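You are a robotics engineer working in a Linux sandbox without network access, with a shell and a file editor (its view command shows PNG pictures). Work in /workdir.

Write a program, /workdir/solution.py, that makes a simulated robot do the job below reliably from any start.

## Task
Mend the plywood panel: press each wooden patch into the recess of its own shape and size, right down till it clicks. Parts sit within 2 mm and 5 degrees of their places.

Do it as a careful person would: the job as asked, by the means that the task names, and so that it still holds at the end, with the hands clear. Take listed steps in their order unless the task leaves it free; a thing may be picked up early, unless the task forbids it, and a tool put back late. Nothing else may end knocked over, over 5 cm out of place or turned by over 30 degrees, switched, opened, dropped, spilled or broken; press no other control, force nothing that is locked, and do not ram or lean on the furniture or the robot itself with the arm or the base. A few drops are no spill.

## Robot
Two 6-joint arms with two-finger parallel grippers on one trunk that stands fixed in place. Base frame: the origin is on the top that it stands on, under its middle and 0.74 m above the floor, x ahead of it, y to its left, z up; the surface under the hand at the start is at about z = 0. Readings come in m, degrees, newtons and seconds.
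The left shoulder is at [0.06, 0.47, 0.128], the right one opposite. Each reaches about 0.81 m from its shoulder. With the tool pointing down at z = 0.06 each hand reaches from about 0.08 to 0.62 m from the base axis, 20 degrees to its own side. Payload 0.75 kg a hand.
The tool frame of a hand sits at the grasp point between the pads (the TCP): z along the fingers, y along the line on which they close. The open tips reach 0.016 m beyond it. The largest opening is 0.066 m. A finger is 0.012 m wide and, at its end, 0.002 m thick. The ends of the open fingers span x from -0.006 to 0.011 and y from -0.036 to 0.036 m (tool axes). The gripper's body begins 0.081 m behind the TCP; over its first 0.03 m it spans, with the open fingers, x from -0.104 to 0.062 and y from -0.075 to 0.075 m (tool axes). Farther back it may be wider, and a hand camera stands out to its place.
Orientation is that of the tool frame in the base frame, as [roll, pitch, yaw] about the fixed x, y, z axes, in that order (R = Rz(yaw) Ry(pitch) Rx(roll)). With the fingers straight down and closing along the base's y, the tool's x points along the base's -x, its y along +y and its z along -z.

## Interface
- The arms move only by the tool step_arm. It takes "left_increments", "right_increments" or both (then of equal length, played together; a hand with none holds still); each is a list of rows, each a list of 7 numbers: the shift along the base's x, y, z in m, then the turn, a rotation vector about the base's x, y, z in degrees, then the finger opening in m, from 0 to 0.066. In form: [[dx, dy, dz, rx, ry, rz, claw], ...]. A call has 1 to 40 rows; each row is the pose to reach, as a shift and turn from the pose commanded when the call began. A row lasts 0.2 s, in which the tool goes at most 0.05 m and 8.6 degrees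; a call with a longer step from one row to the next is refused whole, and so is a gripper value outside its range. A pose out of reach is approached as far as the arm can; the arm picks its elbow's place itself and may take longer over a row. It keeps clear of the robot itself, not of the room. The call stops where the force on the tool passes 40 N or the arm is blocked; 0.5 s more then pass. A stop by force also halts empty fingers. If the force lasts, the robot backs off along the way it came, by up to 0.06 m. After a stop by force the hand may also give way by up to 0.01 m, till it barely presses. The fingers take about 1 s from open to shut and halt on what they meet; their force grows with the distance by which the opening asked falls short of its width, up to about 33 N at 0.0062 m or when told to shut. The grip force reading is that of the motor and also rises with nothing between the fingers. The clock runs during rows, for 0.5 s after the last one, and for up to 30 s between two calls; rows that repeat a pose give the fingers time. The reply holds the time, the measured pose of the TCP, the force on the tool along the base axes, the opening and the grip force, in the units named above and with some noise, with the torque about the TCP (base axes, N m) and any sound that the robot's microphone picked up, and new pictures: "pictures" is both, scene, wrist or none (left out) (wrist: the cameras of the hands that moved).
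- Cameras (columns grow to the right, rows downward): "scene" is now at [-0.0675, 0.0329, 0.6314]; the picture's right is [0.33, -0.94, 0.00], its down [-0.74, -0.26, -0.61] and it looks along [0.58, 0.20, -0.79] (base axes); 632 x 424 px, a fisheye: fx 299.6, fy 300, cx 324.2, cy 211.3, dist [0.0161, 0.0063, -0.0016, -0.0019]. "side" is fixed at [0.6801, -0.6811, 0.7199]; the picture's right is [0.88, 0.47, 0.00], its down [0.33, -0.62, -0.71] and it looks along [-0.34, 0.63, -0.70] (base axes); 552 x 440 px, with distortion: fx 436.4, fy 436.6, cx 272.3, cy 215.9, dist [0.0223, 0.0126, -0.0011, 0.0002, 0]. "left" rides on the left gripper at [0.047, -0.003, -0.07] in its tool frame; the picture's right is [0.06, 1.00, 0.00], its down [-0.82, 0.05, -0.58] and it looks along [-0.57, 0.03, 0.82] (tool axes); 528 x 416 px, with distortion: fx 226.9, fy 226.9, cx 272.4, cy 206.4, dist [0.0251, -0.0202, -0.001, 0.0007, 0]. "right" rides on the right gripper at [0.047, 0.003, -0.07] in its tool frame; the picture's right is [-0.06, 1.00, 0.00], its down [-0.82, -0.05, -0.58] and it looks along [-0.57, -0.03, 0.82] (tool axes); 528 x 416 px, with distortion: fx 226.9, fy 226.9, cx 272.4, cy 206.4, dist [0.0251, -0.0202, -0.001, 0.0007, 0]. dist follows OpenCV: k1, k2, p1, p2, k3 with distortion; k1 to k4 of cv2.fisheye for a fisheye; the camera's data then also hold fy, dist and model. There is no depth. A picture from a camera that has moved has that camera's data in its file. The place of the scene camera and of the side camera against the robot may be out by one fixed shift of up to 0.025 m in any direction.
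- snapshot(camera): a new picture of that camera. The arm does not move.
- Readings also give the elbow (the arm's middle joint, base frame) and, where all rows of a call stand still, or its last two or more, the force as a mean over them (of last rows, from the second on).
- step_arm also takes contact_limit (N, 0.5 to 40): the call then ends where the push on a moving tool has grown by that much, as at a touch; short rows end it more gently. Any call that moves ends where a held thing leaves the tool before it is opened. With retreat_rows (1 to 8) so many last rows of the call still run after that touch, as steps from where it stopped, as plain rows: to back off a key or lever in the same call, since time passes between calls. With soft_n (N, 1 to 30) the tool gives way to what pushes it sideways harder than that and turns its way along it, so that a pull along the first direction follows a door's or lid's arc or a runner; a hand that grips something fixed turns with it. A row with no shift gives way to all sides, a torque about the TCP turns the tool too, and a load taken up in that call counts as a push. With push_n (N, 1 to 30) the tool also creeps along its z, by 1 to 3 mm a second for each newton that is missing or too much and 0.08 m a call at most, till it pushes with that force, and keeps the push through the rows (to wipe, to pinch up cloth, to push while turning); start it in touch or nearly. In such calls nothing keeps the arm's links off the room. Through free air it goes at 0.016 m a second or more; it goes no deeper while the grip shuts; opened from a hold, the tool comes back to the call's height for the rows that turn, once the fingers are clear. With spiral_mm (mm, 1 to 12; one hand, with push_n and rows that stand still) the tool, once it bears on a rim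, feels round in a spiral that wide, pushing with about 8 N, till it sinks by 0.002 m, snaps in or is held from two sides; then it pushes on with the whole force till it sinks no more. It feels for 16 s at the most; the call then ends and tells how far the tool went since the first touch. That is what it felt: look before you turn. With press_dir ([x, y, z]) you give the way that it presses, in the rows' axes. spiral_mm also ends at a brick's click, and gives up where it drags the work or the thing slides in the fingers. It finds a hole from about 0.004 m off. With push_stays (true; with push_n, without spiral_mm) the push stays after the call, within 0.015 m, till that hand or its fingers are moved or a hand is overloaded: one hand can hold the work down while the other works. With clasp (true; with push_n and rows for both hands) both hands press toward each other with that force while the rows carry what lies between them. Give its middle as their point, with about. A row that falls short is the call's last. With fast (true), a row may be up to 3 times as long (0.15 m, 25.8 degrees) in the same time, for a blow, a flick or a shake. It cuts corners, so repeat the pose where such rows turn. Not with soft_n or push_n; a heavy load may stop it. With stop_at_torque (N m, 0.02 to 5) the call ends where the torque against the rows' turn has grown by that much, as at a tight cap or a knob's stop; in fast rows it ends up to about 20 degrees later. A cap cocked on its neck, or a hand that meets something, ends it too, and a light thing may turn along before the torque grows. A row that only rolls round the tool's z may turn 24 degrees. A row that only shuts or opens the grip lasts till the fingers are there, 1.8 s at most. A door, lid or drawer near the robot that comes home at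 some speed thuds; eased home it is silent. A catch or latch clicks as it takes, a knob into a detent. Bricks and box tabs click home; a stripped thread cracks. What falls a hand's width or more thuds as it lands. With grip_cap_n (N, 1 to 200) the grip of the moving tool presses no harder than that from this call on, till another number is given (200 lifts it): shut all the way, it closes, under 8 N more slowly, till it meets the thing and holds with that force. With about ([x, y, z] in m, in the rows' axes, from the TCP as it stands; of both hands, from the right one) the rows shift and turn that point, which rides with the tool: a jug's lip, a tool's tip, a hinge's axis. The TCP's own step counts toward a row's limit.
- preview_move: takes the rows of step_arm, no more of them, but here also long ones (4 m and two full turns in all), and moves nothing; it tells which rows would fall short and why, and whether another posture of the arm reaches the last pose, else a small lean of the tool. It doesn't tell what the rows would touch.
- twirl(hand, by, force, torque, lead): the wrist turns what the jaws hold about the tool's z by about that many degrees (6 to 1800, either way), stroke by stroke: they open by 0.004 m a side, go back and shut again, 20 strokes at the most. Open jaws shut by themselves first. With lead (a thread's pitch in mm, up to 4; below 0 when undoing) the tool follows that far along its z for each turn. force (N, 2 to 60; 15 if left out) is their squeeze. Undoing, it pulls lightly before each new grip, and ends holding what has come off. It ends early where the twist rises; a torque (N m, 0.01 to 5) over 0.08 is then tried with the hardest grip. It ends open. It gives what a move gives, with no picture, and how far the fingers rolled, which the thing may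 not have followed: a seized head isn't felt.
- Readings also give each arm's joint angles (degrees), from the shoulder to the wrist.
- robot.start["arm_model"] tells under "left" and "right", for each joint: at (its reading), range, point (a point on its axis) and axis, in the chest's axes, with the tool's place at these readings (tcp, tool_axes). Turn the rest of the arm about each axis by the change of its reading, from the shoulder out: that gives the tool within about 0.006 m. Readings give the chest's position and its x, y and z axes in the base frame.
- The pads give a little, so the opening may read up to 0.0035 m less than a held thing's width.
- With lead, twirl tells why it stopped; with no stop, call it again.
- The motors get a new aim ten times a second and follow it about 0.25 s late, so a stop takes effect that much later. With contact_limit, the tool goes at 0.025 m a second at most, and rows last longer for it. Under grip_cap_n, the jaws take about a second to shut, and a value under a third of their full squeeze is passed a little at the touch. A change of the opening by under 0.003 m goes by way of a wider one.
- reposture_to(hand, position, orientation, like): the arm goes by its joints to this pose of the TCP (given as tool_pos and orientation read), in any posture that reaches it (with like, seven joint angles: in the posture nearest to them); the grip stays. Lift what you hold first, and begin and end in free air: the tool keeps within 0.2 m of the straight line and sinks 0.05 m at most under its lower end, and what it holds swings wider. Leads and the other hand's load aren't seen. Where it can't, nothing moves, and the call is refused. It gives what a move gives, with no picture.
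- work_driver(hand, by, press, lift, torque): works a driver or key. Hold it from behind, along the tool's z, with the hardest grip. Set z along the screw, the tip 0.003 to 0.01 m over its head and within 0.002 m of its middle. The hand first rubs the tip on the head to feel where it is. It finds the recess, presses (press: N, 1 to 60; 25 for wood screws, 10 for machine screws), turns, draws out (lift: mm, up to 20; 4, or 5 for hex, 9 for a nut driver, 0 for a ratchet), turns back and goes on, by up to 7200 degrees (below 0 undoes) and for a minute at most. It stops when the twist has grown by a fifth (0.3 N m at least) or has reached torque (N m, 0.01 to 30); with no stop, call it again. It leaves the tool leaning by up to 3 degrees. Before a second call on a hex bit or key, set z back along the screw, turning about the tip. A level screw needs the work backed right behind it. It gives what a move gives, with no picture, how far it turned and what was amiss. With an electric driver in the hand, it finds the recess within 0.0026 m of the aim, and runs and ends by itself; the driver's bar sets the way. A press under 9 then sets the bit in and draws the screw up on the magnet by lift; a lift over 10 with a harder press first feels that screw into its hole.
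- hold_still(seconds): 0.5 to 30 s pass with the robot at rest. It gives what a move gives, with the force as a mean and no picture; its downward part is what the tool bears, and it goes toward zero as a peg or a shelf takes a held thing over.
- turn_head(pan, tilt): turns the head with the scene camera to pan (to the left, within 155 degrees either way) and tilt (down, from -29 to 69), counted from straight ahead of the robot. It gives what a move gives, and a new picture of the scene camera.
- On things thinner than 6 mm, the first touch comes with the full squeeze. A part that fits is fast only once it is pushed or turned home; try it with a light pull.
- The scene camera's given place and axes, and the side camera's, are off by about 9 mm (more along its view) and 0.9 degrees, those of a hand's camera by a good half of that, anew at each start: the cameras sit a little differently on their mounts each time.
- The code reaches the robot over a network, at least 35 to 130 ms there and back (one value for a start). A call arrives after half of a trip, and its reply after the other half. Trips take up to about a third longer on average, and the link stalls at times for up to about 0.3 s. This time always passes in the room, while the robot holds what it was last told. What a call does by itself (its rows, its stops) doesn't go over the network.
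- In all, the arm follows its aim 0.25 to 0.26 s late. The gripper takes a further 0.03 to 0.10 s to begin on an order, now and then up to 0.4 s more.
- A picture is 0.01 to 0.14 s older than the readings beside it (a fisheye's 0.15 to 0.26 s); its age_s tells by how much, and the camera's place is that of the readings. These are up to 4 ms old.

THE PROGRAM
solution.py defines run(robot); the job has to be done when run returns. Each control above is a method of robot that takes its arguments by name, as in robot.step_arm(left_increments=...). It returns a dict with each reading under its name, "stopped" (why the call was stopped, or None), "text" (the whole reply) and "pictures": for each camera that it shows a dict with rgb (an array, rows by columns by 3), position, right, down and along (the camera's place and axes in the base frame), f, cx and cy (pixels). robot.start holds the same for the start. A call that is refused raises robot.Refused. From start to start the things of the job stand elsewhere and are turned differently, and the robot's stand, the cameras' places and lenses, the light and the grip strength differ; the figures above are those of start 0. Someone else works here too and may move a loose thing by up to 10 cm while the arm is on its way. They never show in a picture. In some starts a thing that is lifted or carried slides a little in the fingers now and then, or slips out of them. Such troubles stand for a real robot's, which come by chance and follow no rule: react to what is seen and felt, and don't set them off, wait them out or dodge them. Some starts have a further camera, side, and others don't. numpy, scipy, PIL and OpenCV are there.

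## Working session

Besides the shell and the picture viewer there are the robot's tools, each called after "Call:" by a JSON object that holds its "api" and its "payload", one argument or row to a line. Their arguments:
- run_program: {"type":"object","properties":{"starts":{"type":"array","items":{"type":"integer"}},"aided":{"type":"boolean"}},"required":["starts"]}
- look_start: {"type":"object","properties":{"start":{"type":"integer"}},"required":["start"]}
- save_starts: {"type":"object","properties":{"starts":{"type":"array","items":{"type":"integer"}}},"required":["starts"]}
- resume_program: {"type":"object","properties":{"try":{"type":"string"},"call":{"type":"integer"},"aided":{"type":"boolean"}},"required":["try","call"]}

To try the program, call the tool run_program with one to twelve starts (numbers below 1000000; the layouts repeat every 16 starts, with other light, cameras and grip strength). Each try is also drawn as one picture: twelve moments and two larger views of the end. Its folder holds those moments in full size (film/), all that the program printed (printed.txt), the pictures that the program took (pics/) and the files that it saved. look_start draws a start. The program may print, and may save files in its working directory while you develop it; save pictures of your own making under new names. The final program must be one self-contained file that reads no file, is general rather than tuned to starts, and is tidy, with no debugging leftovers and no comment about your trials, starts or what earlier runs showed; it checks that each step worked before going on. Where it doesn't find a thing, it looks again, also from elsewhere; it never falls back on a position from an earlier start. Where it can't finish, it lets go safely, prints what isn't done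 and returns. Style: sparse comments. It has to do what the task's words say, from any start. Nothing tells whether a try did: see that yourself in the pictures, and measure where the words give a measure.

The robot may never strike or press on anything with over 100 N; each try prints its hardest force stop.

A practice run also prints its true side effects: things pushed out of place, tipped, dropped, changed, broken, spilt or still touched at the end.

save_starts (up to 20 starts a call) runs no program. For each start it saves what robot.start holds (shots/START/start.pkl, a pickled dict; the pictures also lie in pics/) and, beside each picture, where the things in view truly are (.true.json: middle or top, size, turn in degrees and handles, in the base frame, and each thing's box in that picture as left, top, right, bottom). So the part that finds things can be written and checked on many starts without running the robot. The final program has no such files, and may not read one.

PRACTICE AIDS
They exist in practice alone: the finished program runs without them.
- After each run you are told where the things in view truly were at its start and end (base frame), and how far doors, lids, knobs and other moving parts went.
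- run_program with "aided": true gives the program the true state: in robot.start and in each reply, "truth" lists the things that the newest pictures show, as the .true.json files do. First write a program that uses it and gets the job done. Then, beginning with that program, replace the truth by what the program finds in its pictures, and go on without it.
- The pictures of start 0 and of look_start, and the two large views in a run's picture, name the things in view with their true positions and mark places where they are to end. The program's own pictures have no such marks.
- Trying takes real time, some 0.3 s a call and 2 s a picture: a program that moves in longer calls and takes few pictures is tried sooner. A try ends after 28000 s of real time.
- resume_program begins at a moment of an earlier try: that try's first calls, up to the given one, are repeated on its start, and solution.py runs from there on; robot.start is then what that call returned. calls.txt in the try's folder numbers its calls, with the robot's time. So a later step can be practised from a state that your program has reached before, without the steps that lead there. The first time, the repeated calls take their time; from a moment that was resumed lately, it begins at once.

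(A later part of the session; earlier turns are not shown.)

```bash
cd /workdir/dev; cat mk.sh wrap.py wrap2.py ed.py lib.py a4.py brief.sh; ls /workdir; ls /workdir/runs /workdir/tries 2>/dev/null
```

```text
cd /workdir/dev
if [ "$1" = final ]; then cat src/[a-g]_*.py > ../solution.py; else cat src/[a-g]_*.py wrap.py wrap2.py > ../solution.py; fi
cd ..; python3 -c "import solution"; rm -rf __pycache__


import pickle as _pk, time as _time, traceback as _tb
np.set_printoptions(suppress=True, linewidth=200, precision=2)
_LOG = []
def note(*a):
    _LOG.append(('note', a, {}))
class _Rec:
    def __init__(s, r):
        s._r = r; s.start = r.start; s.Refused = r.Refused; s.n = 0; _LOG.append(('start', {}, dict(r.start)))
    def __getattr__(s, name):
        def f(**k):
            r = getattr(s._r, name)(**k); s.n += 1; d = dict(r); d['n'] = s.n; _LOG.append((name, k, d)); return r
        return f
_run = run
def run(robot):
    t = _time.time()
    try:
        _run(_Rec(robot))
    finally:
        print('real', round(_time.time() - t), 'cpu', round(_time.process_time()))
        _pk.dump(_LOG, open('log.pkl', 'wb'))


SC = np.array([1e3] * 3 + [57.3] * 3)
def _n():
    for e in _LOG[::-1]:
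        if 'n' in e[2]: return e[2]['n']
    return 0
def _truth(shape):
    for e in _LOG[::-1]:
        if e[2].get('pictures'):
            for t in e[2].get('truth') or []:
                if t['name'] == shape.name + ' patch': return f"T{t['centre']} yaw {t['yaw']} tilt {t['tilt']}"
            return ''
def _p(pose):
    return np.r_[pose[:3, 3] * 1e3, pose[:2, 2] / DEG, yaw_of(pose) / DEG].round(1)
def _g(grip):
    return _p(frame(vector=(0, np.pi, 0)) @ grip)
def _hook(cls, name, after=None, before=None):
    old = getattr(cls, name)
    def new(self, *a, **k):
        if before: before(self, *a, **k)
        t = _time.process_time(); r = old(self, *a, **k); _hook.dt = _time.process_time() - t
        if after: after(self, r, *a, **k)
        return r
    setattr(cls, name, new)
_TR = []; _BT = []; _FP = []
_trace = trace; _best_trace = best_trace; _find_patches = find_patches; _find_tilted = find_tilted
def trace(*a, **k):
    r = _trace(*a, **k); _TR.append(r); del _TR[:-20]; return r
def best_trace(*a, **k):
    r = _best_trace(*a, **k); _BT.append(r); del _BT[:-20]; return r
def find_patches(*a, **k):
    r = _find_patches(*a, **k); _FP[:] = r; return r
def find_tilted(views, panel, shape, spot):
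    r = _find_tilted(views, panel, shape, spot); note('tilted', _n(), shape.name, spot); print(f'  [{_n()}] TILTED {r.support:.2f}', _p(r.pose), _truth(shape)); return r
_hook(Arm, 'look', lambda s, v: note('look', _n(), s.side, v.pose, s.tip(), s.opening))
_hook(Arm, 'settle', lambda s, r, tip, a, h: a < 0.002 and print(f'    [{_n()}] settle', r, _n() - s._n0, difference(s.tip(), tip) * SC), lambda s, *a: setattr(s, '_n0', _n()))
_hook(Arm, 'learn', None, lambda s, q, cam, info: len(s.sightings) > 3 and print(f'  [{_n()}] cal', s.side, len(s.sightings), difference(cam, s.tip() @ s.mount()) * SC))
_hook(Job, 'map_panel', lambda s, r: (note('cal', {a.side: (a.calibration, a.sightings) for a in s.arms}, s.panel.pose, {k.name: p for k, p in s.panel.recesses.items()}),
      [print(a.side, a.calibration * np.r_[[57.3] * 6, SC, SC]) for a in s.arms]))
_hook(Job, 'advance', None, lambda s, sh: print(f'[{_n()}] t={s.arm.reply["time_s"]} == {sh.name}'))
_hook(Job, 'note', lambda s, r, v, w=None, least=0, *reg: (note('note', _n(), v.pose, [k.name for k in s.panel.filled], reg), print(f'  [{_n()}] seen', ', '.join(f'{x.shape.name} {x.support:.2f}' for x in _FP if x.support > 0.45))))
_hook(Bench, 'grasp', lambda s, r, sh: print(f'  [{_n()}] grasp', r[0].side, 'patch', _p(s.loose[sh]), 'r', round(r[0].reach(r[1][:2, 3]), 3), 'lean', round(np.arcsin(r[1][2, 0]) / -DEG), 'open', round(r[2] * 1e3), np.degrees(r[0].solve(r[1])).round(), f'{_hook.dt:.1f}s'))
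_hook(Bench, 'resting', lambda s, r, *a: print(f'  [{_n()}] rest', _p(r), f'{_hook.dt:.1f}s'))
_hook(Arm, 'grip', lambda s, r, o, **k: o == 0 and print(f'  [{_n()}] shut', s.opening, 'seen', round(_TR[-1].support, 2), _g(np.linalg.inv(s.tip()) @ _TR[-1].pose), 'z', round(_TR[-1].pose[2, 3] * 1e3, 1)))
def _cg(s, r, v, *a):
    note('grip', _n(), s.held.name, s._g0, s.grip); d = abs(_g(s.grip) - _g(s._g0))
    print(f'  [{_n()}] grip', _g(s.grip), [round(float(f.support), 2) for f in _BT[-3:]], 'SLID' * bool(d[:3].max() > 1.5 or d[3] > 2), s.arm.opening, _truth(s.held))
_hook(Job, 'check_grip', _cg, lambda s, v, *a: setattr(s, '_g0', s.grip))
_hook(Job, 'sight_recess', lambda s, r, seat: print(f'  [{_n()}] drift', difference(r, seat) * SC))
_hook(Job, 'press', lambda s, r, tip: print(f'  [{_n()}] press', r, 'CLICK' * s.arm.clicked, _n() - s._n0, difference(s.arm.tip(), tip) * SC, s.arm.reply[s.arm.side + '_force']), lambda s, *a: setattr(s, '_n0', _n()))
_hook(Job, 'search', None, lambda s, sh: print(f'  [{_n()}] SEARCH'))
TURNS_PER_PATCH = 7
class Ed:
    def __init__(s, n):
        import glob; s.p = glob.glob(f'/workdir/dev/src/{n}_*.py')[0] if len(n) == 1 else n; s.s = open(s.p).read()
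    def sub(s, a, b):
        assert s.s.count(a) == 1, (s.s.count(a), a); s.s = s.s.replace(a, b); s.save()
    def between(s, a, b, new):
        assert s.s.count(a) == 1, (s.s.count(a), a); i = s.s.index(a); j = s.s.index(b, i) if b else len(s.s); s.s = s.s[:i] + new + s.s[j:]; s.save()
    def save(s): open(s.p, 'w').write(s.s)
import glob, sys, pickle, numpy as np, cv2
from util import *
for f in sorted(glob.glob('/workdir/dev/src/[a-g]_*.py')): exec(compile(open(f).read(), f, 'exec'))
np.set_printoptions(suppress=True, linewidth=200, precision=2)
BY = {s.name: s for s in SHAPES}
class Run:
    def __init__(s, name):
        name = str(name).split('.'); name = glob.glob(f'/workdir/runs/{int(name[0]):03d}_start' + (name[1] if name[1:] else '*'))[0].split('/')[-1]
        s.L = L = load(name); s.calls = {e[2]['n']: e for e in L if 'n' in e[2]}
        s.notes = [e[1] for e in L if e[0] == 'note']
        s.looks = {n[1]: n for n in s.notes if n[0] == 'look'}
        s.noted = {n[1]: n for n in s.notes if n[0] == 'note'}
        s.grips = {n[1]: n for n in s.notes if n[0] == 'grip'}
        cal = [n for n in s.notes if n[0] == 'cal']
        if cal:
            s.cal = cal[0]; s.panel = Panel(cal[0][2]); s.panel.recesses = {BY[k]: v for k, v in cal[0][3].items()}
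    def view(s, n):
        if n in s.looks:
            _, _, side, cam, tip, opening = s.looks[n]
            v = View(s.calls[n][2]['pictures'][side]); v.pose = cam.copy(); v.tip = tip; v.side = side; v.opening = opening
            for sd in (1, -1): v.hide(carry(tip, (Arm.FINGER + [0, opening / 2, 0]) * [1, sd, 1]))
        else:
            v = View(s.calls[n][2]['pictures']['scene'])
            if n in s.noted: v.pose = s.noted[n][2].copy()
        v.truth = {t['name'].replace(' patch', ''): t for t in s.calls[n][2].get('truth') or []}
        return v
def over(v, items, scale=1, crop=None, hid=True):
    im = np.uint8(np.clip(v.rgb, 0, 255)).copy()
    im = cv2.resize(im, None, fx=scale, fy=scale, interpolation=cv2.INTER_CUBIC)
    if hid:
        for c in cv2.findContours(v.hidden, cv2.RETR_LIST, cv2.CHAIN_APPROX_SIMPLE)[0]: cv2.polylines(im, [c * scale], True, (0, 0, 255), 1)
    for shape, pose, col in items:
        for z in (-.5, .5):
            p = v.project(carry(pose, at_height(shape.corners(), z * THICKNESS)))
            cv2.polylines(im, [np.int32(np.round(((p + .5) * scale - .5) * 16))], True, col, 1, cv2.LINE_AA, 4)
    if crop is not None:
        c, h = crop; c = np.int32(np.array(c) * scale); h = h * scale
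        im = cv2.copyMakeBorder(im, h, h, h, h, cv2.BORDER_CONSTANT)[c[1]:c[1] + 2 * h, c[0]:c[0] + 2 * h]
    return im
def zoom(v, f, span=2, N=300):
    pts, nr = silhouette(v, f.shape, f.pose); p = v.project(carry(f.pose, pts)); c = (p.max(0) + p.min(0)) / 2; h = int(np.ptp(p, axis=0).max() / 2 * 1.25) + 4; k = N / (2 * h)
    M = np.array([[k, 0, N / 2 - k * c[0]], [0, k, N / 2 - k * c[1]]]); im = cv2.warpAffine(np.uint8(np.clip(v.rgb, 0, 255)), M, (N, N), flags=cv2.INTER_CUBIC)
    ok, e, _ = patch_edges(v, f.shape, f.pose, pts, nr, span)
    for q in p: cv2.circle(im, tuple(np.int32(np.round(M @ np.r_[q, 1]))), 1, (0, 255, 255), -1)
    for q in e[ok]: cv2.circle(im, tuple(np.int32(np.round(M @ np.r_[q, 1]))), 1, (255, 0, 255), -1)
    return im
def pp(pose): return np.r_[pose[:3, 3] * 1e3, pose[:2, 2] / DEG, yaw_of(pose) / DEG].round(1)
def gg(grip): return pp(frame(vector=(0, np.pi, 0)) @ grip)
from lib import *
R = Run(sys.argv[1])
class Fake:
    start = R.L[0][2]
arms = {s: Arm(Fake, s) for s in ('left', 'right')}
cmd = {s: None for s in arms}
rng = list(map(int, sys.argv[2:]))
for lo, hi in zip(rng[::2], rng[1::2]):
    prev = None
    for n in range(lo, hi + 1):
        name, k, r = R.calls[n]
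        if name != 'step_arm': print(n, name); continue
        side = 'left' if 'left_increments' in k else 'right'; a = arms[side]; q0 = a.angles.copy(); p0 = a.tip(); a.read(r)
        row = np.array(k[side + '_increments'][-1])
        J = a.chain(a.angles)[1]; dq = np.linalg.solve(J, np.r_[row[:3], row[3:6] * DEG])
        print(n, side[0], len(k[side + '_increments']), 'cmd', dq / DEG, 'moved', (a.angles - q0) / DEG, 'tip', a.tip()[:3, 3] * 1e3, r[side + '_force'], r.get('heard') or '')
    print()
# noteworthy lines of a run
for d in "$@"; do echo "#### $d"; grep -E "==|Setback|SLID|TILTED|SEARCH|press|settle False|lean -?[1-9][0-9]|Not done|All patches|real|Error|DROP" /workdir/runs/$d/printed.txt | cut -c1-170; done
dev
lay.py
pics
runs
shots
solution.py
start0
/workdir/runs:
002_start14
003_start0
004_start0
004_start1
005_start0
006_start0
007_start0
008_start7
009_start0
010_start2
011_start7
012_start16
012_start30
```

```bash
cd /workdir/dev; cat /workdir/runs/012_start16/printed.txt | cut -c1-200 | head -260
```

```text
  [13] cal left 4 [ 0.09 -0.16 -0.32  0.05  0.01  0.08]
  [15] cal left 5 [ 0.43 -0.62  0.44  0.07 -0.    0.01]
  [17] cal left 6 [-0.23 -0.6   0.44 -0.02 -0.03  0.02]
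  [28] cal right 4 [-0.11  0.2  -1.27  0.02 -0.2  -0.12]
  [30] cal right 5 [ 0.21 -0.27  0.26  0.06  0.03  0.08]
  [32] cal right 6 [-0.06  0.02  0.37  0.07 -0.1   0.03]
left [ 0.12  0.06  0.1  -2.85 -0.99 -0.41  0.02  0.44  1.14 -0.33 -0.25  0.01 -8.59 -8.96  0.08  0.09 -0.03 -0.01]
right [ 1.57  0.26 -0.09 -3.23 -1.41 -0.37 -8.35 -0.46  4.2   0.45  0.35 -0.01  1.46 -4.54 -0.12 -0.18 -0.18  0.17]
  [34] seen large boat 0.93, small butterfly 0.96, medium boat 0.93, large butterfly 0.90, large round 0.87, medium round 0.86, tiny boat 0.80, small boat 0.79, small round 0.83, medium boat 0.47
[34] t=79.8 == small round
  [35] grasp right patch [ 235.4 -393.3    7.4    0.    -0.     0.1] r 0.196 lean 10 open 38 [ 24. -22. 156.   2.  38.   7.] 0.2s
  [37] seen small round 0.91
  [38] grasp right patch [ 235.2 -393.5    6.8   -0.    -0.1    0.1] r 0.196 lean 10 open 38 [ 24. -22. 156.   2.  38.   7.] 0.1s
    [41] settle True 1 [ 0.44 -0.47 -0.76  0.16 -0.03  0.06]
  [43] shut 0.0186 seen 0.86 [ -2.    0.7   0.2   9.9   0.2 -19.6] z 6.7
  [45] grip [-1.9  0.1  0.1  9.9  0.2 -0.4] [0.8, 0.81, 0.82]  0.0186 T[0.225, -0.393, 0.048] yaw -50.0 tilt 0
  [47] grip [-2.  -0.   0.1  9.9  0.2  5.6] [0.83, 0.83, 0.83]  0.0186 T[0.458, -0.047, 0.048] yaw -33.0 tilt 1
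  [47] drift [ 0.29  0.03  0.74 -0.   -0.03 -0.05]
    [52] settle True 4 [-0.2   0.36  1.21  0.1  -0.37  0.15]
  [56] press True  4 [ 0.7   0.79 -0.89  0.6  -0.89  0.02] [1.9, 4.1, 22.9]
    [61] settle True 1 [ 1.57 -0.3   1.25  0.17 -0.05  0.03]
  [62] press True CLICK 1 [ 1.36 -0.58 -0.7   0.33 -0.17  0.04] [12.9, 14.4, 14.7]
[64] t=124.0 == medium boat
  [65] grasp left patch [638.6  60.7   7.5  -0.   -0.   33.6] r 0.715 lean 46 open 66 [ 41.  60.  43. -34.  44.  55.] 0.1s
  [67] seen medium boat 0.85
  [67] grasp left patch [639.4  60.3   7.9  -0.    0.   34. ] r 0.716 lean 46 open 66 [ 41.  61.  42. -34.  45.  55.] 0.1s
    [78] settle True 8 [ 0.24 -0.28  0.55 -0.18 -0.5   0.06]
  [80] shut 0.0307 seen 0.94 [-5.8  0.6  2.1 41.6 -0.1 50.6] z 7.8
  [82] grip [-3.  -0.1 -0.5 41.3 -0.2  8.5] [0.8, 0.81, 0.83] SLID 0.0307 T[0.622, 0.063, 0.046] yaw 179.0 tilt 1
  [84] rest [160.    0.    7.5   0.    0.  -56.7] 0.0s
  [86] grip [-2.9  0.1 -0.6 41.2 -0.2  9.5] [0.66, 0.66, 0.56]  0.0307 T[0.16, 0.011, 0.045] yaw 123.0 tilt 1
[92] t=168.4 == medium boat
  [95] grasp right patch [160.    0.    7.5   0.    0.  -56.7] r 0.487 lean 0 open 50 [ 77.  33.  81.   3.  67. -45.] 0.1s
  [97] seen medium boat 0.85
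  [98] grasp right patch [158.7   2.6   7.1   0.   -0.  122.3] r 0.489 lean 0 open 50 [ 77.  33.  81.   3.  67. -43.] 0.1s
    [102] settle True 3 [-0.56 -0.64  0.59  0.12  0.08 -0.25]
  [104] shut 0.031 seen 0.72 [-4.1  1.4 -3.5  0.4 -0.6 -0.5] z 6.6
  [106] grip [-5.   0.1 -4.2 -7.7 -0.6  0.2] [0.58, 0.66, 0.78] SLID 0.031 T[0.161, 0.01, 0.048] yaw 122.0 tilt 1
  [108] grip [-5.   0.1 -4.2 -7.7 -0.5  0.3] [0.76, 0.76, 0.77]  0.031 T[0.23, -0.091, 0.057] yaw 90.0 tilt 8
  [108] drift [-0.01  0.54  0.22 -0.03  0.19  0.01]
    [110] settle True 1 [ 0.58  0.45 -0.09  0.07 -0.25 -0.16]
  [115] press True  5 [-0.04  0.46 -4.71  0.79 -0.85  0.13] [1.2, -0.5, 31.2]
    [120] settle True 1 [ 0.74 -0.33  1.37  0.11 -0.47  0.08]
  [121] press True CLICK 1 [ 0.02 -0.05 -0.04  0.46 -0.38 -0.24] [1.6, 0.5, 12.3]
[123] t=218.6 == small boat
  [123] grasp right patch [ 477.3 -364.6    7.5   -0.     0.    69.4] r 0.432 lean 0 open 42 [ 13.  24.  97.   3.  60. -54.] 0.1s
  [125] seen medium round 0.90, small boat 0.84
  [125] grasp right patch [ 477.5 -366.3    7.2   -0.    -0.    70.1] r 0.432 lean 0 open 42 [ 13.  24.  98.   3.  60. -55.] 0.1s
    [131] settle True 4 [ 1.29  0.    0.24 -0.27 -0.91  0.03]
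  [133] shut 0.0251 seen 0.7 [-4.2 -0.  -1.2  0.  -0.7 -0.2] z 6.9
  [135] grip [-4.3  0.2 -1.1 -0.2 -0.7  0.1] [0.7, 0.74, 0.8]  0.0251 T[0.47, -0.365, 0.048] yaw -111.0 tilt 0
  [137] grip [-4.4  0.1 -1.  -0.3 -0.7 -4.7] [0.73, 0.72, 0.76]  0.0251 T[0.271, 0.02, 0.047] yaw -94.0 tilt 1
  [137] drift [ 0.12  0.15  0.55  0.11 -0.02 -0.1 ]
    [142] settle True 4 [0.44 0.51 1.26 0.39 0.37 0.02]
  [143] press True CLICK 1 [-0.1  -0.01 -1.84  0.56  0.34  0.13] [10.3, 19.6, 13.4]
[146] t=253.9 == tiny boat
  [147] grasp left patch [277.6 271.1   7.5   0.    0.   58.7] r 0.296 lean 0 open 38 [ 40.   3. 129.   3.  49. -80.] 0.1s
  [149] seen tiny boat 0.91, large round 0.83
  [149] grasp left patch [277.1 270.8   7.2   0.    0.   59.1] r 0.295 lean 0 open 38 [ 40.   3. 130.   3.  49. -80.] 0.1s
    [152] settle True 2 [-0.28 -0.06 -0.78 -0.21 -0.54  0.21]
  [154] shut 0.0201 seen 0.66 [  -3.8    0.4    0.4    0.1    0.4 -179.8] z 6.9
  [156] grip [ -4.1   0.1   0.5   0.    0.4 -10.1] [0.68, 0.7, 0.75]  0.0201 T[0.279, 0.277, 0.049] yaw -132.0 tilt 0
  [158] rest [130.   20.    7.5   0.    0.  -79.9] 0.0s
  [160] grip [-4.3 -0.  -1.5  0.   0.3 -8.2] [0.58, 0.73, 0.76] SLID 0.0201 T[0.135, 0.029, 0.048] yaw -78.0 tilt 3
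[168] t=289.7 == tiny boat
  [170] grasp right patch [130.   20.    7.5   0.    0.  -79.9] r 0.502 lean 0 open 38 [ 80.  35.  76.   3.  69. -18.] 0.1s
  [172] seen tiny boat 0.83
  [173] grasp right patch [129.9  21.9   6.8   0.    0.  100.6] r 0.504 lean 0 open 38 [ 80.  36.  76.   3.  70. -18.] 0.1s
    [175] settle True 1 [-0.02 -0.51 -0.12 -0.05  0.08 -0.  ]
  [177] shut 0.0201 seen 0.75 [-2.4  0.   0.7 -0.1  0.1 -0.1] z 6.8
  [179] grip [-2.7 -0.   0.8 -0.2  0.1  0. ] [0.7, 0.73, 0.77]  0.0201 T[0.13, 0.028, 0.049] yaw -80.0 tilt 0
  [181] grip [-2.9  0.1  1.  -0.3  0.2  0.2] [0.67, 0.65, 0.69]  0.0201 T[0.39, -0.176, 0.053] yaw -90.0 tilt 0
  [181] drift [ 0.08  0.3  -0.1   0.04 -0.08 -0.07]
    [186] settle True 4 [ 0.47  0.63  3.78  0.56 -0.5   0.02]
  [190] press True  4 [ 4.11  3.82 -0.76  1.12 -1.57  0.13] [-1.4, -1.4, 24.8]
    [196] settle True 2 [-0.54 -0.5  -3.47  0.09  0.02 -0.33]
  [198] press True  2 [-0.29  0.09  2.62  0.35 -0.16 -0.38] [1.4, 1.3, 22.7]
    [202] settle True 1 [ 0.33  0.68 -1.24  0.09 -0.08  0.1 ]
  [205] press False  3 [ 4.01  3.2   5.23  1.23 -1.6   0.08] [8.3, 5.8, 24.7]
    [210] settle True 2 [ 0.51 -0.01 -2.24  0.47 -0.33 -0.33]
  [214] press True  4 [-0.04  2.32  0.22  1.39 -0.88  0.42] [0.8, 0.8, 28.1]
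Setback with the tiny boat patch: it did not click
[217] t=364.5 == tiny boat
  [217] grasp right patch [ 434.4 -192.1   19.5    0.     0.    90.4] r 0.47 lean 0 open 38 [ 36.  29.  86.   3.  67. -53.] 0.1s
  [219] seen 
  [221] TILTED 0.75 [ 436.7 -182.6   21.2  -25.5  -17.2   88. ] T[0.434, -0.181, 0.024] yaw -95.0 tilt 22
  [221] grasp right patch [ 436.7 -182.6   21.2  -25.5  -17.2   88. ] r 0.475 lean 9 open 34 [ 42.  21.  99. -13.  49.  -7.] 1.0s
  [223] seen large boat 0.78
  [223] grasp right patch [ 438.6 -182.5   22.3  -25.5  -17.2   88.2] r 0.476 lean 6 open 34 [ 43.  21. 100. -18.  48. -12.] 0.6s
    [229] settle True 5 [ 0.24  0.    0.41  0.03 -0.58  0.31]
  [231] shut 0.0201 seen 0.8 [  0.9   0.2  -5.4 -19.3  -0.4  14. ] z 22.2
  [233] grip [ -1.7   0.1  -3.6 -19.2  -0.3   8.8] [0.61, 0.72, 0.71] SLID 0.0201 T[0.423, -0.181, 0.051] yaw -98.0 tilt 22
  [235] grip [ -1.7   0.1  -3.6 -19.3  -0.3   8.7] [0.8, 0.8, 0.8]  0.0201 T[0.392, -0.176, 0.051] yaw -90.0 tilt 11
  [235] drift [ 0.52  0.58  0.03  0.08  0.13 -0.03]
    [240] settle True 4 [ 0.61  0.17 -2.67 -0.01  0.33  0.11]
  [242] press True CLICK 2 [ 0.13 -0.37 -1.05  0.16  0.14  0.24] [2.5, 1.1, 13.7]
[245] t=405.1 == large boat
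  [245] grasp right patch [ 568.2 -306.6    7.1   -0.2    0.1  150. ] r 0.536 lean 0 open 54 [16. 43. 63.  3. 75. 48.] 0.1s
  [247] seen large boat 0.83
  [247] grasp right patch [ 568.2 -307.1    7.    -0.     0.   149.9] r 0.536 lean 0 open 54 [16. 43. 63.  3. 75. 48.] 0.1s
    [251] settle True 2 [ 0.78  0.09  0.71  0.17 -0.94 -0.42]
  [253] shut 0.0369 seen 0.76 [  -3.6   -0.7   -2.6    0.5    0.7 -179.7] z 6.5
  [255] grip [-3.6 -0.1 -2.3  0.3  0.7  0.4] [0.66, 0.74, 0.77]  0.0369 T[0.562, -0.305, 0.048] yaw -31.0 tilt 0
  [257] rest [160.  -20.    7.5   0.    0.   77.7] 0.0s
  [259] grip [-2.3  0.  -5.3  0.1  0.7  5.9] [0.52, 0.71, 0.8] SLID 0.0369 T[0.161, -0.011, 0.048] yaw 82.0 tilt 2
[265] t=436.0 == large boat
  [267] grasp left patch [160.  -20.    7.5   0.    0.   77.7] r 0.496 lean 0 open 54 [ 77.  35.  78.   3.  68. -25.] 0.1s
  [269] seen large boat 0.83
  [270] grasp left patch [158.  -22.    7.4   0.    0.1  77.4] r 0.497 lean 0 open 54 [ 78.  35.  78.   3.  68. -25.] 0.1s
    [273] settle True 2 [-1.04 -0.52 -0.9  -0.31  0.28  0.07]
  [275] shut 0.0369 seen 0.71 [  -3.1    1.5   -0.8    0.1   -0.2 -179.9] z 6.9
  [277] grip [-3.   0.1 -0.7 -0.2 -0.2 -0.2] [0.65, 0.71, 0.79]  0.0369 T[0.157, -0.014, 0.05] yaw 77.0 tilt 0
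  [279] grip [-3.4 -0.  -0.4 -0.5 -0.2 -0.5] [0.72, 0.75, 0.77]  0.0369 T[0.346, 0.066, 0.055] yaw 90.0 tilt 0
  [279] drift [0.43 0.06 0.45 0.02 0.   0.07]
    [281] settle True 1 [-0.41  0.61 -2.78 -0.19  0.11  0.01]
  [286] press True  5 [ 1.73 -3.39 -2.47 -1.29 -0.79  0.01] [-3.0, 1.1, 22.9]
    [293] settle True 3 [ 1.56 -0.2   3.17 -0.16 -0.07 -0.18]
  [296] press False  3 [ 2.72 -2.08  5.31 -1.02 -0.98 -0.27] [-1.4, 2.0, 20.6]
    [300] settle True 1 [-0.77 -0.63  1.43 -0.02 -0.15 -0.24]
  [303] press False  3 [-0.05 -2.62  5.16 -0.68 -0.78 -0.29] [5.8, -7.0, 22.7]
    [308] settle True 2 [ 0.85  0.34 -0.55 -0.75 -0.42  0.37]
  [311] press False  3 [ 0.99 -1.49  4.41 -1.74 -1.12 -0.1 ] [2.7, -3.2, 25.5]
Setback with the large boat patch: it did not click
[314] t=510.9 == large boat
  [314] grasp left patch [400.8  79.   19.5   0.    0.  -89.1] r 0.52 lean 0 open 54 [ 48.  38.  69.   3.  74. -41.] 0.1s
  [316] seen 
  [318] TILTED 0.64 [408.2  73.3  26.2  -4.9   1.1  83.9] T[0.409, 0.076, 0.026] yaw 83.0 tilt 0
  [318] grasp left patch [408.2  73.3  26.2  -4.9   1.1  83.9] r 0.529 lean 1 open 58 [ 49.  37.  71.  -0.  69. -46.] 0.1s
  [320] seen 
  [322] TILTED 0.57 [408.1  73.6  25.8   0.5   2.6  83.8] T[0.409, 0.076, 0.026] yaw 83.0 tilt 0
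  [322] grasp left patch [408.1  73.6  25.8   0.5   2.6  83.8] r 0.528 lean 3 open 54 [ 47.  39.  67.   5.  73. -50.] 0.1s
  [324] seen 
  [326] TILTED 0.62 [407.9  72.6  25.3  -3.3   1.8  84.3] T[0.409, 0.076, 0.026] yaw 83.0 tilt 0
  [326] grasp left patch [407.9  72.6  25.3  -3.3   1.8  84.3] r 0.529 lean 1 open 58 [ 48.  37.  70.   2.  70. -47.] 0.1s
  [328] seen 
  [330] TILTED 0.60 [407.8  73.5  26.1  -0.9   1.4  83.9] T[0.409, 0.076, 0.026] yaw 83.0 tilt 0
  [330] grasp left patch [407.8  73.5  26.1  -0.9   1.4  83.9] r 0.528 lean 1 open 54 [ 47.  38.  67.   3.  73. -48.] 0.1s
  [332] seen 
  [334] TILTED 0.64 [408.2  73.   26.3  -2.9   1.4  84.5] T[0.409, 0.076, 0.026] yaw 83.0 tilt 0
Setback with the large boat patch: it does not stay in one place
[335] t=543.1 == large butterfly
  [335] grasp left patch [457.2 289.5   7.5   0.    0.   69.2] r 0.441 lean 0 open 42 [ 23.  25.  95.   3.  61. -87.] 0.1s
  [337] seen large butterfly 0.94
  [337] grasp left patch [457.6 289.8   7.2  -0.   -0.1  68.2] r 0.441 lean 0 open 42 [ 23.  25.  95.   3.  61. -88.] 0.1s
    [341] settle True 3 [ 0.47  0.06 -0.85 -0.36 -0.25  0.01]
  [343] shut 0.0226 seen 0.88 [  -3.     0.    -0.1    0.2    0.4 -179.9] z 7.4
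  [345] grip [-2.7  0.1  0.1  0.3  0.4 -0.1] [0.71, 0.73, 0.73]  0.0226 T[0.459, 0.291, 0.049] yaw 68.0 tilt 0
  [347] rest [160.    0.    7.5   0.    0.  -76.7] 0.0s
  [349] grip [-2.8 -0.1  0.2  0.5  0.4 -0.2] [0.7, 0.71, 0.72]  0.0226 T[0.159, 0.009, 0.049] yaw 102.0 tilt 1
[357] t=573.2 == large butterfly
  [359] grasp right patch [160.    0.    7.5   0.    0.  -76.7] r 0.487 lean 0 open 42 [ 77.  33.  81.   3.  67. -25.] 0.1s
  [361] seen large butterfly 0.97
  [362] grasp right patch [161.4  -0.5   7.4  -0.    0.1 103.5] r 0.487 lean 0 open 42 [ 76.  33.  81.   3.  67. -25.] 0.1s
    [367] settle True 3 [0.4  0.06 0.27 0.53 0.07 0.23]
  [369] shut 0.0226 seen 0.86 [-3.1  0.4 -1.4  0.4 -0.1 -0.3] z 7.4
  [371] grip [-3.  -0.  -1.1  0.4 -0.1  0.1] [0.69, 0.73, 0.74]  0.0226 T[0.161, 0.002, 0.048] yaw 103.0 tilt 0
  [373] grip [-3.1 -0.2 -0.9  0.5 -0.1  0.2] [0.66, 0.63, 0.65]  0.0226 T[0.242, -0.22, 0.054] yaw 90.0 tilt 0
  [373] drift [ 1.05  0.47  0.92 -0.14 -0.16 -0.  ]
    [375] settle True 1 [ 0.34  0.66 -0.93  0.66 -0.06 -0.22]
  [376] press True CLICK 1 [ 0.09  0.06 -1.    0.89 -0.06  0.01] [4.7, 3.5, 17.0]
[379] t=610.2 == medium round
  [379] grasp right patch [ 579.3 -389.2    7.     0.    -0.     0.2] r 0.528 lean 0 open 46 [ 8. 41. 67.  3. 74. -1.] 0.1s
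  [381] seen medium round 0.92
  [381] grasp right patch [ 578.9 -389.5    6.9   -0.1   -0.     2.3] r 0.528 lean 0 open 46 [ 8. 41. 67.  3. 74. -3.] 0.1s
    [384] settle True 2 [-0.87 -0.37 -0.24  0.07 -0.09 -0.33]
  [386] shut 0.0288 seen 0.88 [-1.3  0.  -2.3  0.1  0.  -7.4] z 5.8
  [388] grip [-1.2  0.1 -2.2  0.1  0.  -0.1] [0.78, 0.79, 0.83]  0.0288 T[0.574, -0.389, 0.048] yaw 75.0 tilt 0
  [390] rest [160.  -20.    7.5   0.    0.   77.7] 0.0s
  [392] grip [-1.2  0.1 -2.1  0.1 -0.  -5.8] [0.81, 0.81, 0.83]  0.0288 T[0.161, -0.017, 0.052] yaw 140.0 tilt 0
[398] t=638.9 == medium round
  [400] grasp left patch [160.  -20.    7.5   0.    0.   77.7] r 0.496 lean 0 open 46 [77. 35. 78.  3. 68.  5.] 0.2s
  [402] seen medium round 0.90
  [403] grasp left patch [159.  -22.    7.3   0.   -0.1  -0.2] r 0.498 lean 0 open 46 [77. 35. 77.  3. 68. -2.] 0.2s
    [405] settle True 1 [ 0.54  0.71  0.08  0.04 -0.02 -0.31]
  [407] shut 0.0288 seen 0.85 [-1.4 -0.5 -0.7 -0.1 -0.  75.7] z 6.7
  [409] grip [-1.2  0.  -0.6 -0.1 -0.   0.5] [0.82, 0.82, 0.84]  0.0288 T[0.158, -0.018, 0.053] yaw 146.0 tilt 0
  [411] grip [-1.3 -0.  -0.5 -0.1 -0.  -5.3] [0.82, 0.82, 0.85]  0.0288 T[0.328, 0.12, 0.053] yaw 170.0 tilt 1
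  [411] drift [ 1.19 -0.07  0.8   0.02  0.12  0.09]
    [413] settle True 1 [-0.06 -0.08 -0.78  0.06 -0.22  0.12]
  [415] press True CLICK 2 [ 0.06 -0.34 -2.2  -0.04 -0.33  0.07] [3.9, -3.6, 13.5]
[418] t=673.5 == large round
  [418] grasp left patch [347.5 284.2   8.1   0.    0.   -0.7] r 0.348 lean 0 open 58 [ 31.  11. 118.   3.  52.   0.] 0.1s
  [420] seen large round 0.89
  [420] grasp left patch [347.6 284.    7.4   0.1  -0.   -1.5] r 0.348 lean 0 open 58 [ 31.  11. 118.   3.  52.  -0.] 0.1s
    [424] settle True 3 [-0.53 -0.21 -0.83 -0.47 -0.29 -0.1 ]
  [426] shut 0.0384 seen 0.89 [-2.6 -0.3  0.   0.6 -0.2 30.5] z 6.9
  [428] grip [-2.3 -0.2  0.1  0.5 -0.2  0.1] [0.81, 0.82, 0.81]  0.0384 T[0.349, 0.288, 0.049] yaw -70.0 tilt 1
  [430] rest [160.    0.    7.5   0.    0.  -76.7] 0.0s
  [432] grip [-2.2 -0.1  0.1  0.5 -0.1 -5.4] [0.82, 0.82, 0.82]  0.0384 T[0.163, 0.006, 0.05] yaw -115.0 tilt 0
[439] t=702.0 == large round
  [441] grasp right patch [160.    0.    7.5   0.    0.  -76.7] r 0.488 lean 0 open 58 [76. 33. 81.  3. 67.  5.] 0.2s
  [443] seen large round 0.90
  [444] grasp right patch [160.6   2.4   6.8   0.   -0.    2.7] r 0.49 lean 0 open 58 [76. 33. 80.  4. 68. -4.] 0.2s
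    [451] settle True 6 [-0.48 -0.31  0.19  0.42 -0.02  0.29]
  [453] shut 0.0387 seen 0.86 [ -0.6  -0.8   1.3  -0.3   0.  -79.5] z 6.7
  [455] grip [-0.4  0.  -4.  -0.3  0.   0.1] [0.37, 0.84, 0.83] SLID 0.0387 T[0.16, 0.006, 0.045] yaw -108.0 tilt 1
  [457] grip [-0.6  0.1 -3.9 -0.4  0.  -0.2] [0.82, 0.84, 0.84]  0.0387 T[0.37, -0.212, 0.055] yaw -157.0 tilt 0
  [457] drift [ 0.97  0.61 -0.02  0.09 -0.03  0.08]
    [459] settle True 1 [-0.5  -0.23 -0.82  0.12  0.16  0.32]
  [460] press True CLICK 1 [-0.15  0.07 -0.67  0.48  0.04  0.43] [2.0, 2.9, 11.1]
[463] t=742.2 == small butterfly
  [465] grasp left patch [270.1 364.7   7.5   0.    0.    8.9] r 0.241 lean 0 open 38 [ 23.  -6. 140.   3.  47.  32.] 0.1s
  [467] seen small butterfly 0.92
  [468] grasp left patch [270.3 364.9   7.8   0.    0.    8.5] r 0.241 lean 0 open 38 [ 23.  -6. 140.   3.  47.  32.] 0.1s
    [472] settle True 3 [ 0.25  0.92 -0.43  0.4  -0.65 -0.4 ]
  [474] shut 0.0177 seen 0.87 [-2.3 -1.   0.3  0.6  0.3  0.9] z 7.9
  [476] grip [-2.6  0.   0.3  0.8  0.3  0.1] [0.67, 0.7, 0.69]  0.0177 T[0.272, 0.37, 0.049] yaw 8.0 tilt 0
  [478] rest [130.   20.    7.5   0.    0.  -79.9] 0.0s
  [480] grip [-2.7 -0.2  0.3  0.8  0.3 -0.2] [0.7, 0.7, 0.7]  0.0177 T[0.132, 0.027, 0.05] yaw -81.0 tilt 0
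[486] t=772.7 == small butterfly
  [488] grasp right patch [130.   20.    7.5   0.    0.  -79.9] r 0.502 lean 0 open 38 [ 80.  35.  76.   3.  69. -18.] 0.1s
  [490] seen small butterfly 0.92
  [491] grasp right patch [130.2  20.5   7.8   0.   -0.  100.5] r 0.503 lean 0 open 38 [ 80.  36.  76.   3.  70. -18.] 0.1s
    [494] settle True 2 [-0.41 -0.22  0.36  0.31  0.26  0.4 ]
  [496] shut 0.0177 seen 0.8 [-2.2 -0.4 -1.4  0.2  0.2 -0.6] z 7.3
  [498] grip [-2.4 -0.1 -1.3  0.2  0.2  0.3] [0.7, 0.7, 0.7]  0.0177 T[0.129, 0.027, 0.047] yaw -80.0 tilt 0
  [500] grip [-2.5  0.  -1.2  0.4  0.2  0. ] [0.62, 0.67, 0.74]  0.0177 T[0.341, -0.095, 0.053] yaw -90.0 tilt 0
  [500] drift [ 0.22  0.53  0.28 -0.04  0.02 -0.02]
    [502] settle True 1 [ 0.73 -0.1   0.79  0.65 -0.43 -0.02]
  [503] press True CLICK 1 [ 0.47 -0.16 -0.46  0.79 -0.54 -0.28] [6.9, 6.8, 14.3]
[506] t=807.4 == large boat
  [507] grasp left patch [408.2  73.   26.3  -2.9   1.4  84.5] r 0.529 lean 1 open 58 [ 48.  38.  69.   2.  71. -47.] 0.1s
  [509] seen 
  [511] TILTED 0.57 [407.4  73.6  25.8   0.2   1.9  83.8] T[0.408, 0.076, 0.026] yaw 83.0 tilt 0
  [511] grasp left patch [407.4  73.6  25.8   0.2   1.9  83.8] r 0.528 lean 2 open 54 [ 47.  39.  67.   4.  74. -49.] 0.1s
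  [513] seen 
  [515] TILTED 0.63 [407.7  72.9  25.3  -3.4   2.6  84.5] T[0.408, 0.076, 0.026] yaw 83.0 tilt 0
  [515] grasp left patch [407.7  72.9  25.3  -3.4   2.6  84.5] r 0.529 lean 2 open 58 [ 48.  37.  71.   2.  69. -47.] 0.1s
  [517] seen 
  [519] TILTED 0.54 [407.8  73.   25.9  -2.4   1.2  83.9] T[0.408, 0.076, 0.026] yaw 83.0 tilt 0
  [519] grasp left patch [407.8  73.   25.9  -2.4   1.2  83.9] r 0.529 lean 1 open 58 [ 48.  38.  68.   2.  72. -47.] 0.1s
  [521] seen 
  [521] grasp left patch [407.5  73.8  26.2  -2.4   1.2  83.7] r 0.528 lean 1 open 58 [ 48.  38.  69.   2.  72. -48.] 0.1s
    [525] settle True 3 [ 0.04 -0.2   0.81 -0.6  -0.55  0.05]
  [527] shut 0.0372 seen 0.69 [  -2.3    0.3   -0.2    0.5    0.4 -179.3] z 25.4
  [529] grip [-3.4 -0.1 -0.2  0.4  0.4  0.2] [0.69, 0.69, 0.75]  0.0372 T[0.406, 0.078, 0.053] yaw 84.0 tilt 0
  [531] grip [-3.2 -0.1 -0.2  0.4  0.4 -0.1] [0.71, 0.68, 0.74]  0.0372 T[0.344, 0.067, 0.051] yaw 90.0 tilt 2
  [531] drift [0.68 0.85 0.45 0.01 0.03 0.05]
    [533] settle True 1 [ 0.01  0.18 -1.54 -0.08 -0.34  0.09]
  [534] press True CLICK 1 [-0.14  0.17 -0.99 -0.03 -0.26 -0.08] [1.3, -3.8, 12.7]
All patches have clicked into their recesses.
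real 1139 cpu 45
```

```bash
cd /workdir/dev; python3 a4.py 12.16 181 191 279 287 47 57 108 116 137 144 500 504 | cut -c1-220
```

```text
181 r 1 cmd [ 0.  0. -0.  0.  0.  0.] moved [ -13.41   -3.31   33.22    3.5   -29.7  -102.06] tip [ 388.47 -177.02   53.36] [13.9, 12.6, -1.1] 
182 r 6 cmd [-4.15  7.96 -6.47 -0.49  0.81 -3.54] moved [-4.46  5.29 -5.28 -0.01  0.24 -3.86] tip [ 428.12 -190.74   36.8 ] [-3.7, -2.1, 2.1] 
183 r 2 cmd [ 0.3   1.07 -0.68 -0.32 -0.6   0.41] moved [-0.01  1.12 -0.01 -0.17 -0.44  0.09] tip [ 428.43 -191.41   27.77] [-11.4, -9.2, 2.2] 
184 r 2 cmd [ 0.   -2.85  0.1   0.38 -0.85 -0.61] moved [ 0.07 -0.53 -0.28  0.26 -0.37 -0.52] tip [ 430.78 -187.95   33.36] [-0.3, -0.9, -7.0] 
185 r 2 cmd [-0.01  0.01  0.01 -0.46  0.7   0.55] moved [ 0.   -0.1  -0.01 -0.29 -0.03  0.41] tip [ 431.64 -188.55   34.19] [4.7, 3.8, -6.7] 
186 r 2 cmd [-0.    0.    0.   -0.06  0.37  0.05] moved [-0.01 -0.07 -0.05  0.02  0.28 -0.02] tip [ 431.09 -188.92   34.99] [-2.1, -1.8, -7.7] 
187 r 7 cmd [-0.02  3.47  1.68 -0.   -2.99 -0.01] moved [ 0.03  0.9   0.73 -0.3  -1.97  0.05] tip [ 432.93 -188.74   24.1 ] [4.6, 3.3, 16.7] 
188 r 3 cmd [ 0.    0.32  0.29 -0.   -0.61  0.  ] moved [ 0.07  0.    0.1   0.07 -0.39  0.05] tip [ 433.2  -187.59   23.62] [-0.2, 2.2, 17.7] 
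189 r 3 cmd [ 0.    0.32  0.28 -0.   -0.61  0.  ] moved [ 0.05  0.23  0.21 -0.01 -0.82  0.04] tip [ 434.15 -186.52   20.77] [0.4, 1.7, 16.8] 
190 r 3 cmd [ 0.    0.41  0.35 -0.   -0.76  0.  ] moved [-0.01  0.18  0.01  0.01 -0.35 -0.02] tip [ 434.99 -186.04   19.31] [-1.4, -1.4, 24.8] 
191 r 1 cmd [ 0.06 -2.15 -1.71 -0.08  1.29 -0.06] moved [-0.03  0.01 -0.29  0.02  0.04 -0.03] tip [ 436.34 -185.25   20.62] [-11.1, -8.3, -2.7] 

279 l 1 cmd [-0.  0.  0.  0. -0. -0.] moved [  4.1   27.15   0.6    2.83 -28.17 -84.36] tip [344.04  65.85  57.23] [1.8, -4.1, -5.0] 
280 l 7 cmd [ -5.66  10.07 -10.07  -0.4    3.07  -4.87] moved [-6.08  6.9  -7.13  0.06  1.39 -5.56] tip [399.62  82.05  32.07] [-3.0, 2.8, 3.3] 
281 l 2 cmd [-0.   -0.   -0.   -0.   -0.98  0.03] moved [-0.02  0.18  0.02  0.03 -0.46  0.01] tip [400.61  81.16  30.3 ] [-9.4, 9.5, 1.2] 
282 l 5 cmd [ 0.01  1.    1.38  0.   -1.38  0.01] moved [ 0.01  0.01  0.6  -0.01 -1.08 -0.01] tip [401.22  80.51  27.12] [3.6, -4.7, 16.0] 
283 l 3 cmd [ 0.    0.25  0.34  0.   -0.59 -0.  ] moved [ 0.01  0.01  0.16 -0.   -0.29 -0.04] tip [401.32  80.28  26.22] [2.6, -4.0, 18.2] 
284 l 3 cmd [ 0.    0.25  0.34  0.   -0.59 -0.  ] moved [-0.01  0.13  0.02  0.08 -0.36 -0.03] tip [401.88  79.43  24.97] [-3.6, 1.1, 18.8] 
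285 l 3 cmd [ 0.    0.32  0.41  0.   -0.74 -0.  ] moved [ 0.01  0.19  0.06  0.03 -0.46 -0.05] tip [402.44  78.49  22.9 ] [-0.3, 0.1, 20.7] 
286 l 4 cmd [ 0.    0.4   0.48  0.   -0.88 -0.01] moved [ 0.07  0.15  0.4  -0.01 -0.97  0.2 ] tip [402.89  77.25  19.54] [-3.0, 1.1, 22.9] 
287 l 1 cmd [ 0.13 -2.9  -1.22  0.22  1.2   0.09] moved [-0.07 -0.   -0.21  0.13  0.28 -0.09] tip [403.06  77.28  20.66] [-10.3, 10.9, -4.4] 

47 r 1 cmd [ 0. -0.  0.  0.  0.  0.] moved [ 10.02  15.5  -32.89  -1.7    9.93  64.12] tip [460.5  -50.17  48.4 ] [-16.8, -16.8, -1.3] 
48 r 6 cmd [ 4.47  0.66  2.4  -1.73 -2.1  10.89] moved [ 4.16  1.14  1.47 -1.69 -2.07 10.5 ] tip [433.18 -26.68  29.51] [-3.8, -4.2, 2.6] 
49 r 2 cmd [ 0.2  -2.77  2.27  0.29 -1.34  0.03] moved [ 0.23 -0.66  2.17 -0.09 -1.65  0.29] tip [429.81 -27.6   24.77] [20.8, 23.7, 0.6] 
50 r 2 cmd [-0.02 -0.82 -0.6   0.13  0.38 -0.4 ] moved [ 0.   -0.76  0.07  0.38  0.16 -0.32] tip [429.   -26.43  31.96] [10.5, 12.7, -5.1] 
51 r 2 cmd [-0.01 -0.01 -0.   -0.36 -0.48  0.47] moved [ 0.09 -0.11 -0.01 -0.29 -0.2   0.13] tip [429.67 -25.73  33.23] [10.3, 12.4, -3.9] 
52 r 2 cmd [-0.    0.01  0.   -0.29  0.5   0.16] moved [ 0.   -0.12  0.08 -0.19  0.13 -0.02] tip [429.77 -26.66  33.93] [12.2, 14.2, -4.0] 
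53 r 6 cmd [-0.03  3.58  1.56 -0.05 -2.3   0.11] moved [-0.    0.49  1.69 -0.14 -2.47  0.38] tip [430.27 -26.79  20.79] [5.8, 6.5, 7.5] 
54 r 3 cmd [ 0.    0.22  0.36 -0.02 -0.59  0.04] moved [ 0.    0.02 -0.01 -0.   -0.01  0.  ] tip [430.27 -26.74  20.69] [4.6, 6.5, 13.2] 
55 r 3 cmd [ 0.    0.23  0.36 -0.02 -0.59  0.04] moved [-0.   -0.14  0.33 -0.06 -0.5  -0.  ] tip [430.77 -26.49  20.49] [10.5, 12.7, 19.3] 
56 r 3 cmd [ 0.    0.28  0.45 -0.02 -0.73  0.05] moved [ 0.01 -0.06  0.08 -0.02 -0.11  0.02] tip [430.85 -26.36  20.74] [1.9, 4.1, 22.9] 
57 r 1 cmd [ 0.03 -2.57 -0.85  0.02  1.16 -0.06] moved [ 0.06  0.01 -0.03 -0.1   0.04  0.03] tip [430.66 -26.21  20.79] [1.8, 1.9, 1.9] 

108 r 1 cmd [ 0. -0. -0.  0.  0. -0.] moved [ 15.99 -23.22  32.18  -0.12   7.46 -43.61] tip [228.43 -92.1   60.48] [6.0, 17.3, -2.9] 
109 r 7 cmd [-6.53  6.24 -3.47 -0.1  -0.94 -5.81] moved [-6.89  3.76 -2.28  0.18 -1.43 -6.18] tip [ 278.76 -103.19   42.04] [1.1, 2.1, 4.9] 
110 r 2 cmd [ 0.3   0.5   0.36 -0.31 -0.63 -0.36] moved [ 0.12  0.53  0.34 -0.35 -0.56 -0.02] tip [ 278.76 -104.     36.38] [-0.3, -1.9, 3.1] 
111 r 6 cmd [ 0.05  0.99  1.11 -0.06 -2.23  0.62] moved [ 0.11  0.6   1.17 -0.24 -1.93  0.22] tip [ 278.35 -104.64   26.05] [2.0, 2.4, 9.4] 
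112 r 3 cmd [ 0.    0.34  0.28 -0.02 -0.62  0.05] moved [-0.01  0.02  0.27  0.02 -0.38 -0.01] tip [ 278.22 -104.81   24.57] [3.7, 5.3, 14.6] 
113 r 3 cmd [ 0.    0.34  0.28 -0.02 -0.62  0.05] moved [-0.01 -0.01  0.2  -0.   -0.35 -0.01] tip [ 278.3  -104.72   23.68] [0.7, -0.6, 15.9] 
114 r 3 cmd [ 0.    0.43  0.34 -0.02 -0.77  0.07] moved [ 0.07  0.03  0.4  -0.02 -0.86  0.02] tip [ 278.29 -103.88   21.37] [0.9, -0.6, 18.5] 
115 r 4 cmd [ 0.    0.52  0.41 -0.03 -0.92  0.08] moved [ 0.01 -0.01  0.17 -0.07 -0.22  0.07] tip [ 278.33 -104.11   20.66] [1.2, -0.5, 31.2] 
116 r 1 cmd [ 0.02 -3.14 -0.59 -0.2   1.46 -0.36] moved [-0.01 -0.01 -0.    0.    0.01  0.04] tip [ 278.38 -104.16   20.76] [3.2, 3.8, -1.8] 

137 r 1 cmd [ 0. -0.  0.  0.  0. -0.] moved [  5.82  14.68 -32.34   3.77  12.12   3.77] tip [271.22  17.92  52.03] [-9.8, -21.9, -2.7] 
138 r 6 cmd [-4.9   3.42 -2.57  0.31 -0.54 -9.64] moved [-4.78  2.8  -2.58  0.36 -0.46 -9.38] tip [314.68   7.69  38.99] [2.5, 6.5, 5.6] 
139 r 2 cmd [ 0.    0.85 -0.03  0.24  0.68 -0.2 ] moved [-0.04  0.53  0.49  0.08 -0.01 -0.59] tip [313.2    4.95  31.53] [1.8, 4.3, 4.7] 
140 r 2 cmd [-0.   -3.2   0.26  0.15 -0.81  0.33] moved [-0.05 -0.52  0.06  0.06 -0.14  0.29] tip [313.98   5.77  36.13] [13.1, 22.7, -1.1] 
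141 r 2 cmd [-0.   -0.   -0.    0.21 -0.15 -0.03] moved [-0.02 -0.07  0.05  0.45 -0.01 -0.07] tip [312.66   6.39  36.6 ] [8.2, 14.7, -2.3] 
142 r 2 cmd [ 0.   -0.   -0.   -0.24 -0.18  0.03] moved [-0.01 -0.23  0.44 -0.2  -0.81 -0.01] tip [314.06   7.14  36.47] [13.3, 26.3, 0.6] 
143 r 6 cmd [ 0.02  3.29  1.86  0.   -2.45  0.03] moved [ 0.01  0.41  1.99  0.05 -2.57 -0.11] tip [313.58   6.68  22.35] [10.3, 19.6, 13.4] snap
144 r 1 cmd [-0.08 -1.59 -0.04  0.18 -0.09 -0.33] moved [-0.03 -0.02  0.04  0.12 -0.03 -0.15] tip [313.4    6.74  22.36] [3.4, 6.8, -1.1] 

500 r 1 cmd [ 0. -0. -0.  0.  0. -0.] moved [ -9.19 -16.99  23.27   0.49  -5.72  -3.94] tip [339.33 -96.59  56.24] [11.5, 14.9, -2.6] 
501 r 7 cmd [-5.17  8.29 -6.87 -0.22  0.93 -5.43] moved [-5.48  5.04 -4.5   0.12 -0.68 -6.13] tip [ 387.37 -110.29   36.15] [3.7, 4.5, 4.6] 
502 r 2 cmd [ 0.   -0.    0.   -0.1  -0.97  0.36] moved [-0.11  0.05  0.11 -0.01 -0.82  0.13] tip [ 389.79 -109.25   35.16] [0.1, -0.5, 4.6] 
503 r 6 cmd [ 0.08  1.03  1.92  0.01 -2.39  0.04] moved [ 0.02  0.72  1.24  0.02 -2.15  0.24] tip [ 389.64 -109.34   22.88] [6.9, 6.8, 14.3] snap
504 r 1 cmd [-0.03 -1.47 -0.32  0.16  0.19 -0.01] moved [-0.01 -0.02  0.04  0.09 -0.06 -0.08] tip [ 389.52 -109.21   22.89] [5.7, 6.4, -0.5] 
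```

```bash
cd /workdir/dev; grep -E "==|press|settle|SLID|Setback" /workdir/runs/012_start30/printed.txt | cut -c1-150 | grep -B1 -E "press" | head -80
```

```text
    [73] settle True 1 [-0.22  0.53 -0.73 -0.17  0.4   0.19]
  [74] press True CLICK 1 [ 0.38  1.12 -0.82 -0.58  0.22 -0.35] [2.3, -0.6, 9.4]
--
    [120] settle True 2 [-0.09 -0.07 -2.35  0.27  0.23  0.21]
  [121] press True CLICK 1 [-0.54 -0.24  0.27  0.24 -0.02  0.26] [2.6, 3.8, 20.2]
--
    [161] settle True 2 [-0.28 -0.64 -0.74 -0.72  0.06  0.04]
  [162] press True CLICK 1 [-0.19  0.14 -0.29 -0.7  -0.09 -0.08] [1.2, 0.2, 16.3]
--
    [207] settle True 3 [-0.37  0.8  -1.39  0.35  0.22  0.35]
  [208] press True CLICK 1 [-0.19  0.08 -0.74  0.38  0.17  0.67] [1.7, 4.2, 11.0]
--
    [250] settle True 1 [ 0.21 -0.54  0.55 -0.13 -0.46 -0.02]
  [251] press True CLICK 1 [ 0.58 -0.5  -1.48 -0.48 -0.82 -0.08] [-4.2, 3.2, 4.9]
--
    [270] settle True 1 [ 0.14  0.33 -1.03  0.2   0.34 -0.2 ]
  [272] press True CLICK 2 [-0.01 -0.57 -0.6  -0.38  0.14  0.27] [1.5, -1.8, 12.7]
--
    [317] settle True 1 [ 0.52  0.3   0.85 -0.11 -0.03  0.06]
  [318] press True CLICK 1 [-0.03  0.09 -1.09 -0.01 -0.29 -0.02] [2.1, -1.4, 9.0]
--
    [363] settle True 1 [-0.6   0.34 -1.75 -0.14  0.17 -0.12]
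  [365] press True CLICK 2 [ 0.45 -0.57 -0.33 -0.34  0.07  0.33] [4.0, 7.6, 20.3]
--
    [385] settle True 1 [ 0.28 -0.41 -1.53  0.21  0.18  0.02]
  [386] press True CLICK 1 [-0.25 -0.17 -0.92  0.42  0.39  0.23] [-1.5, 1.5, 11.6]
```

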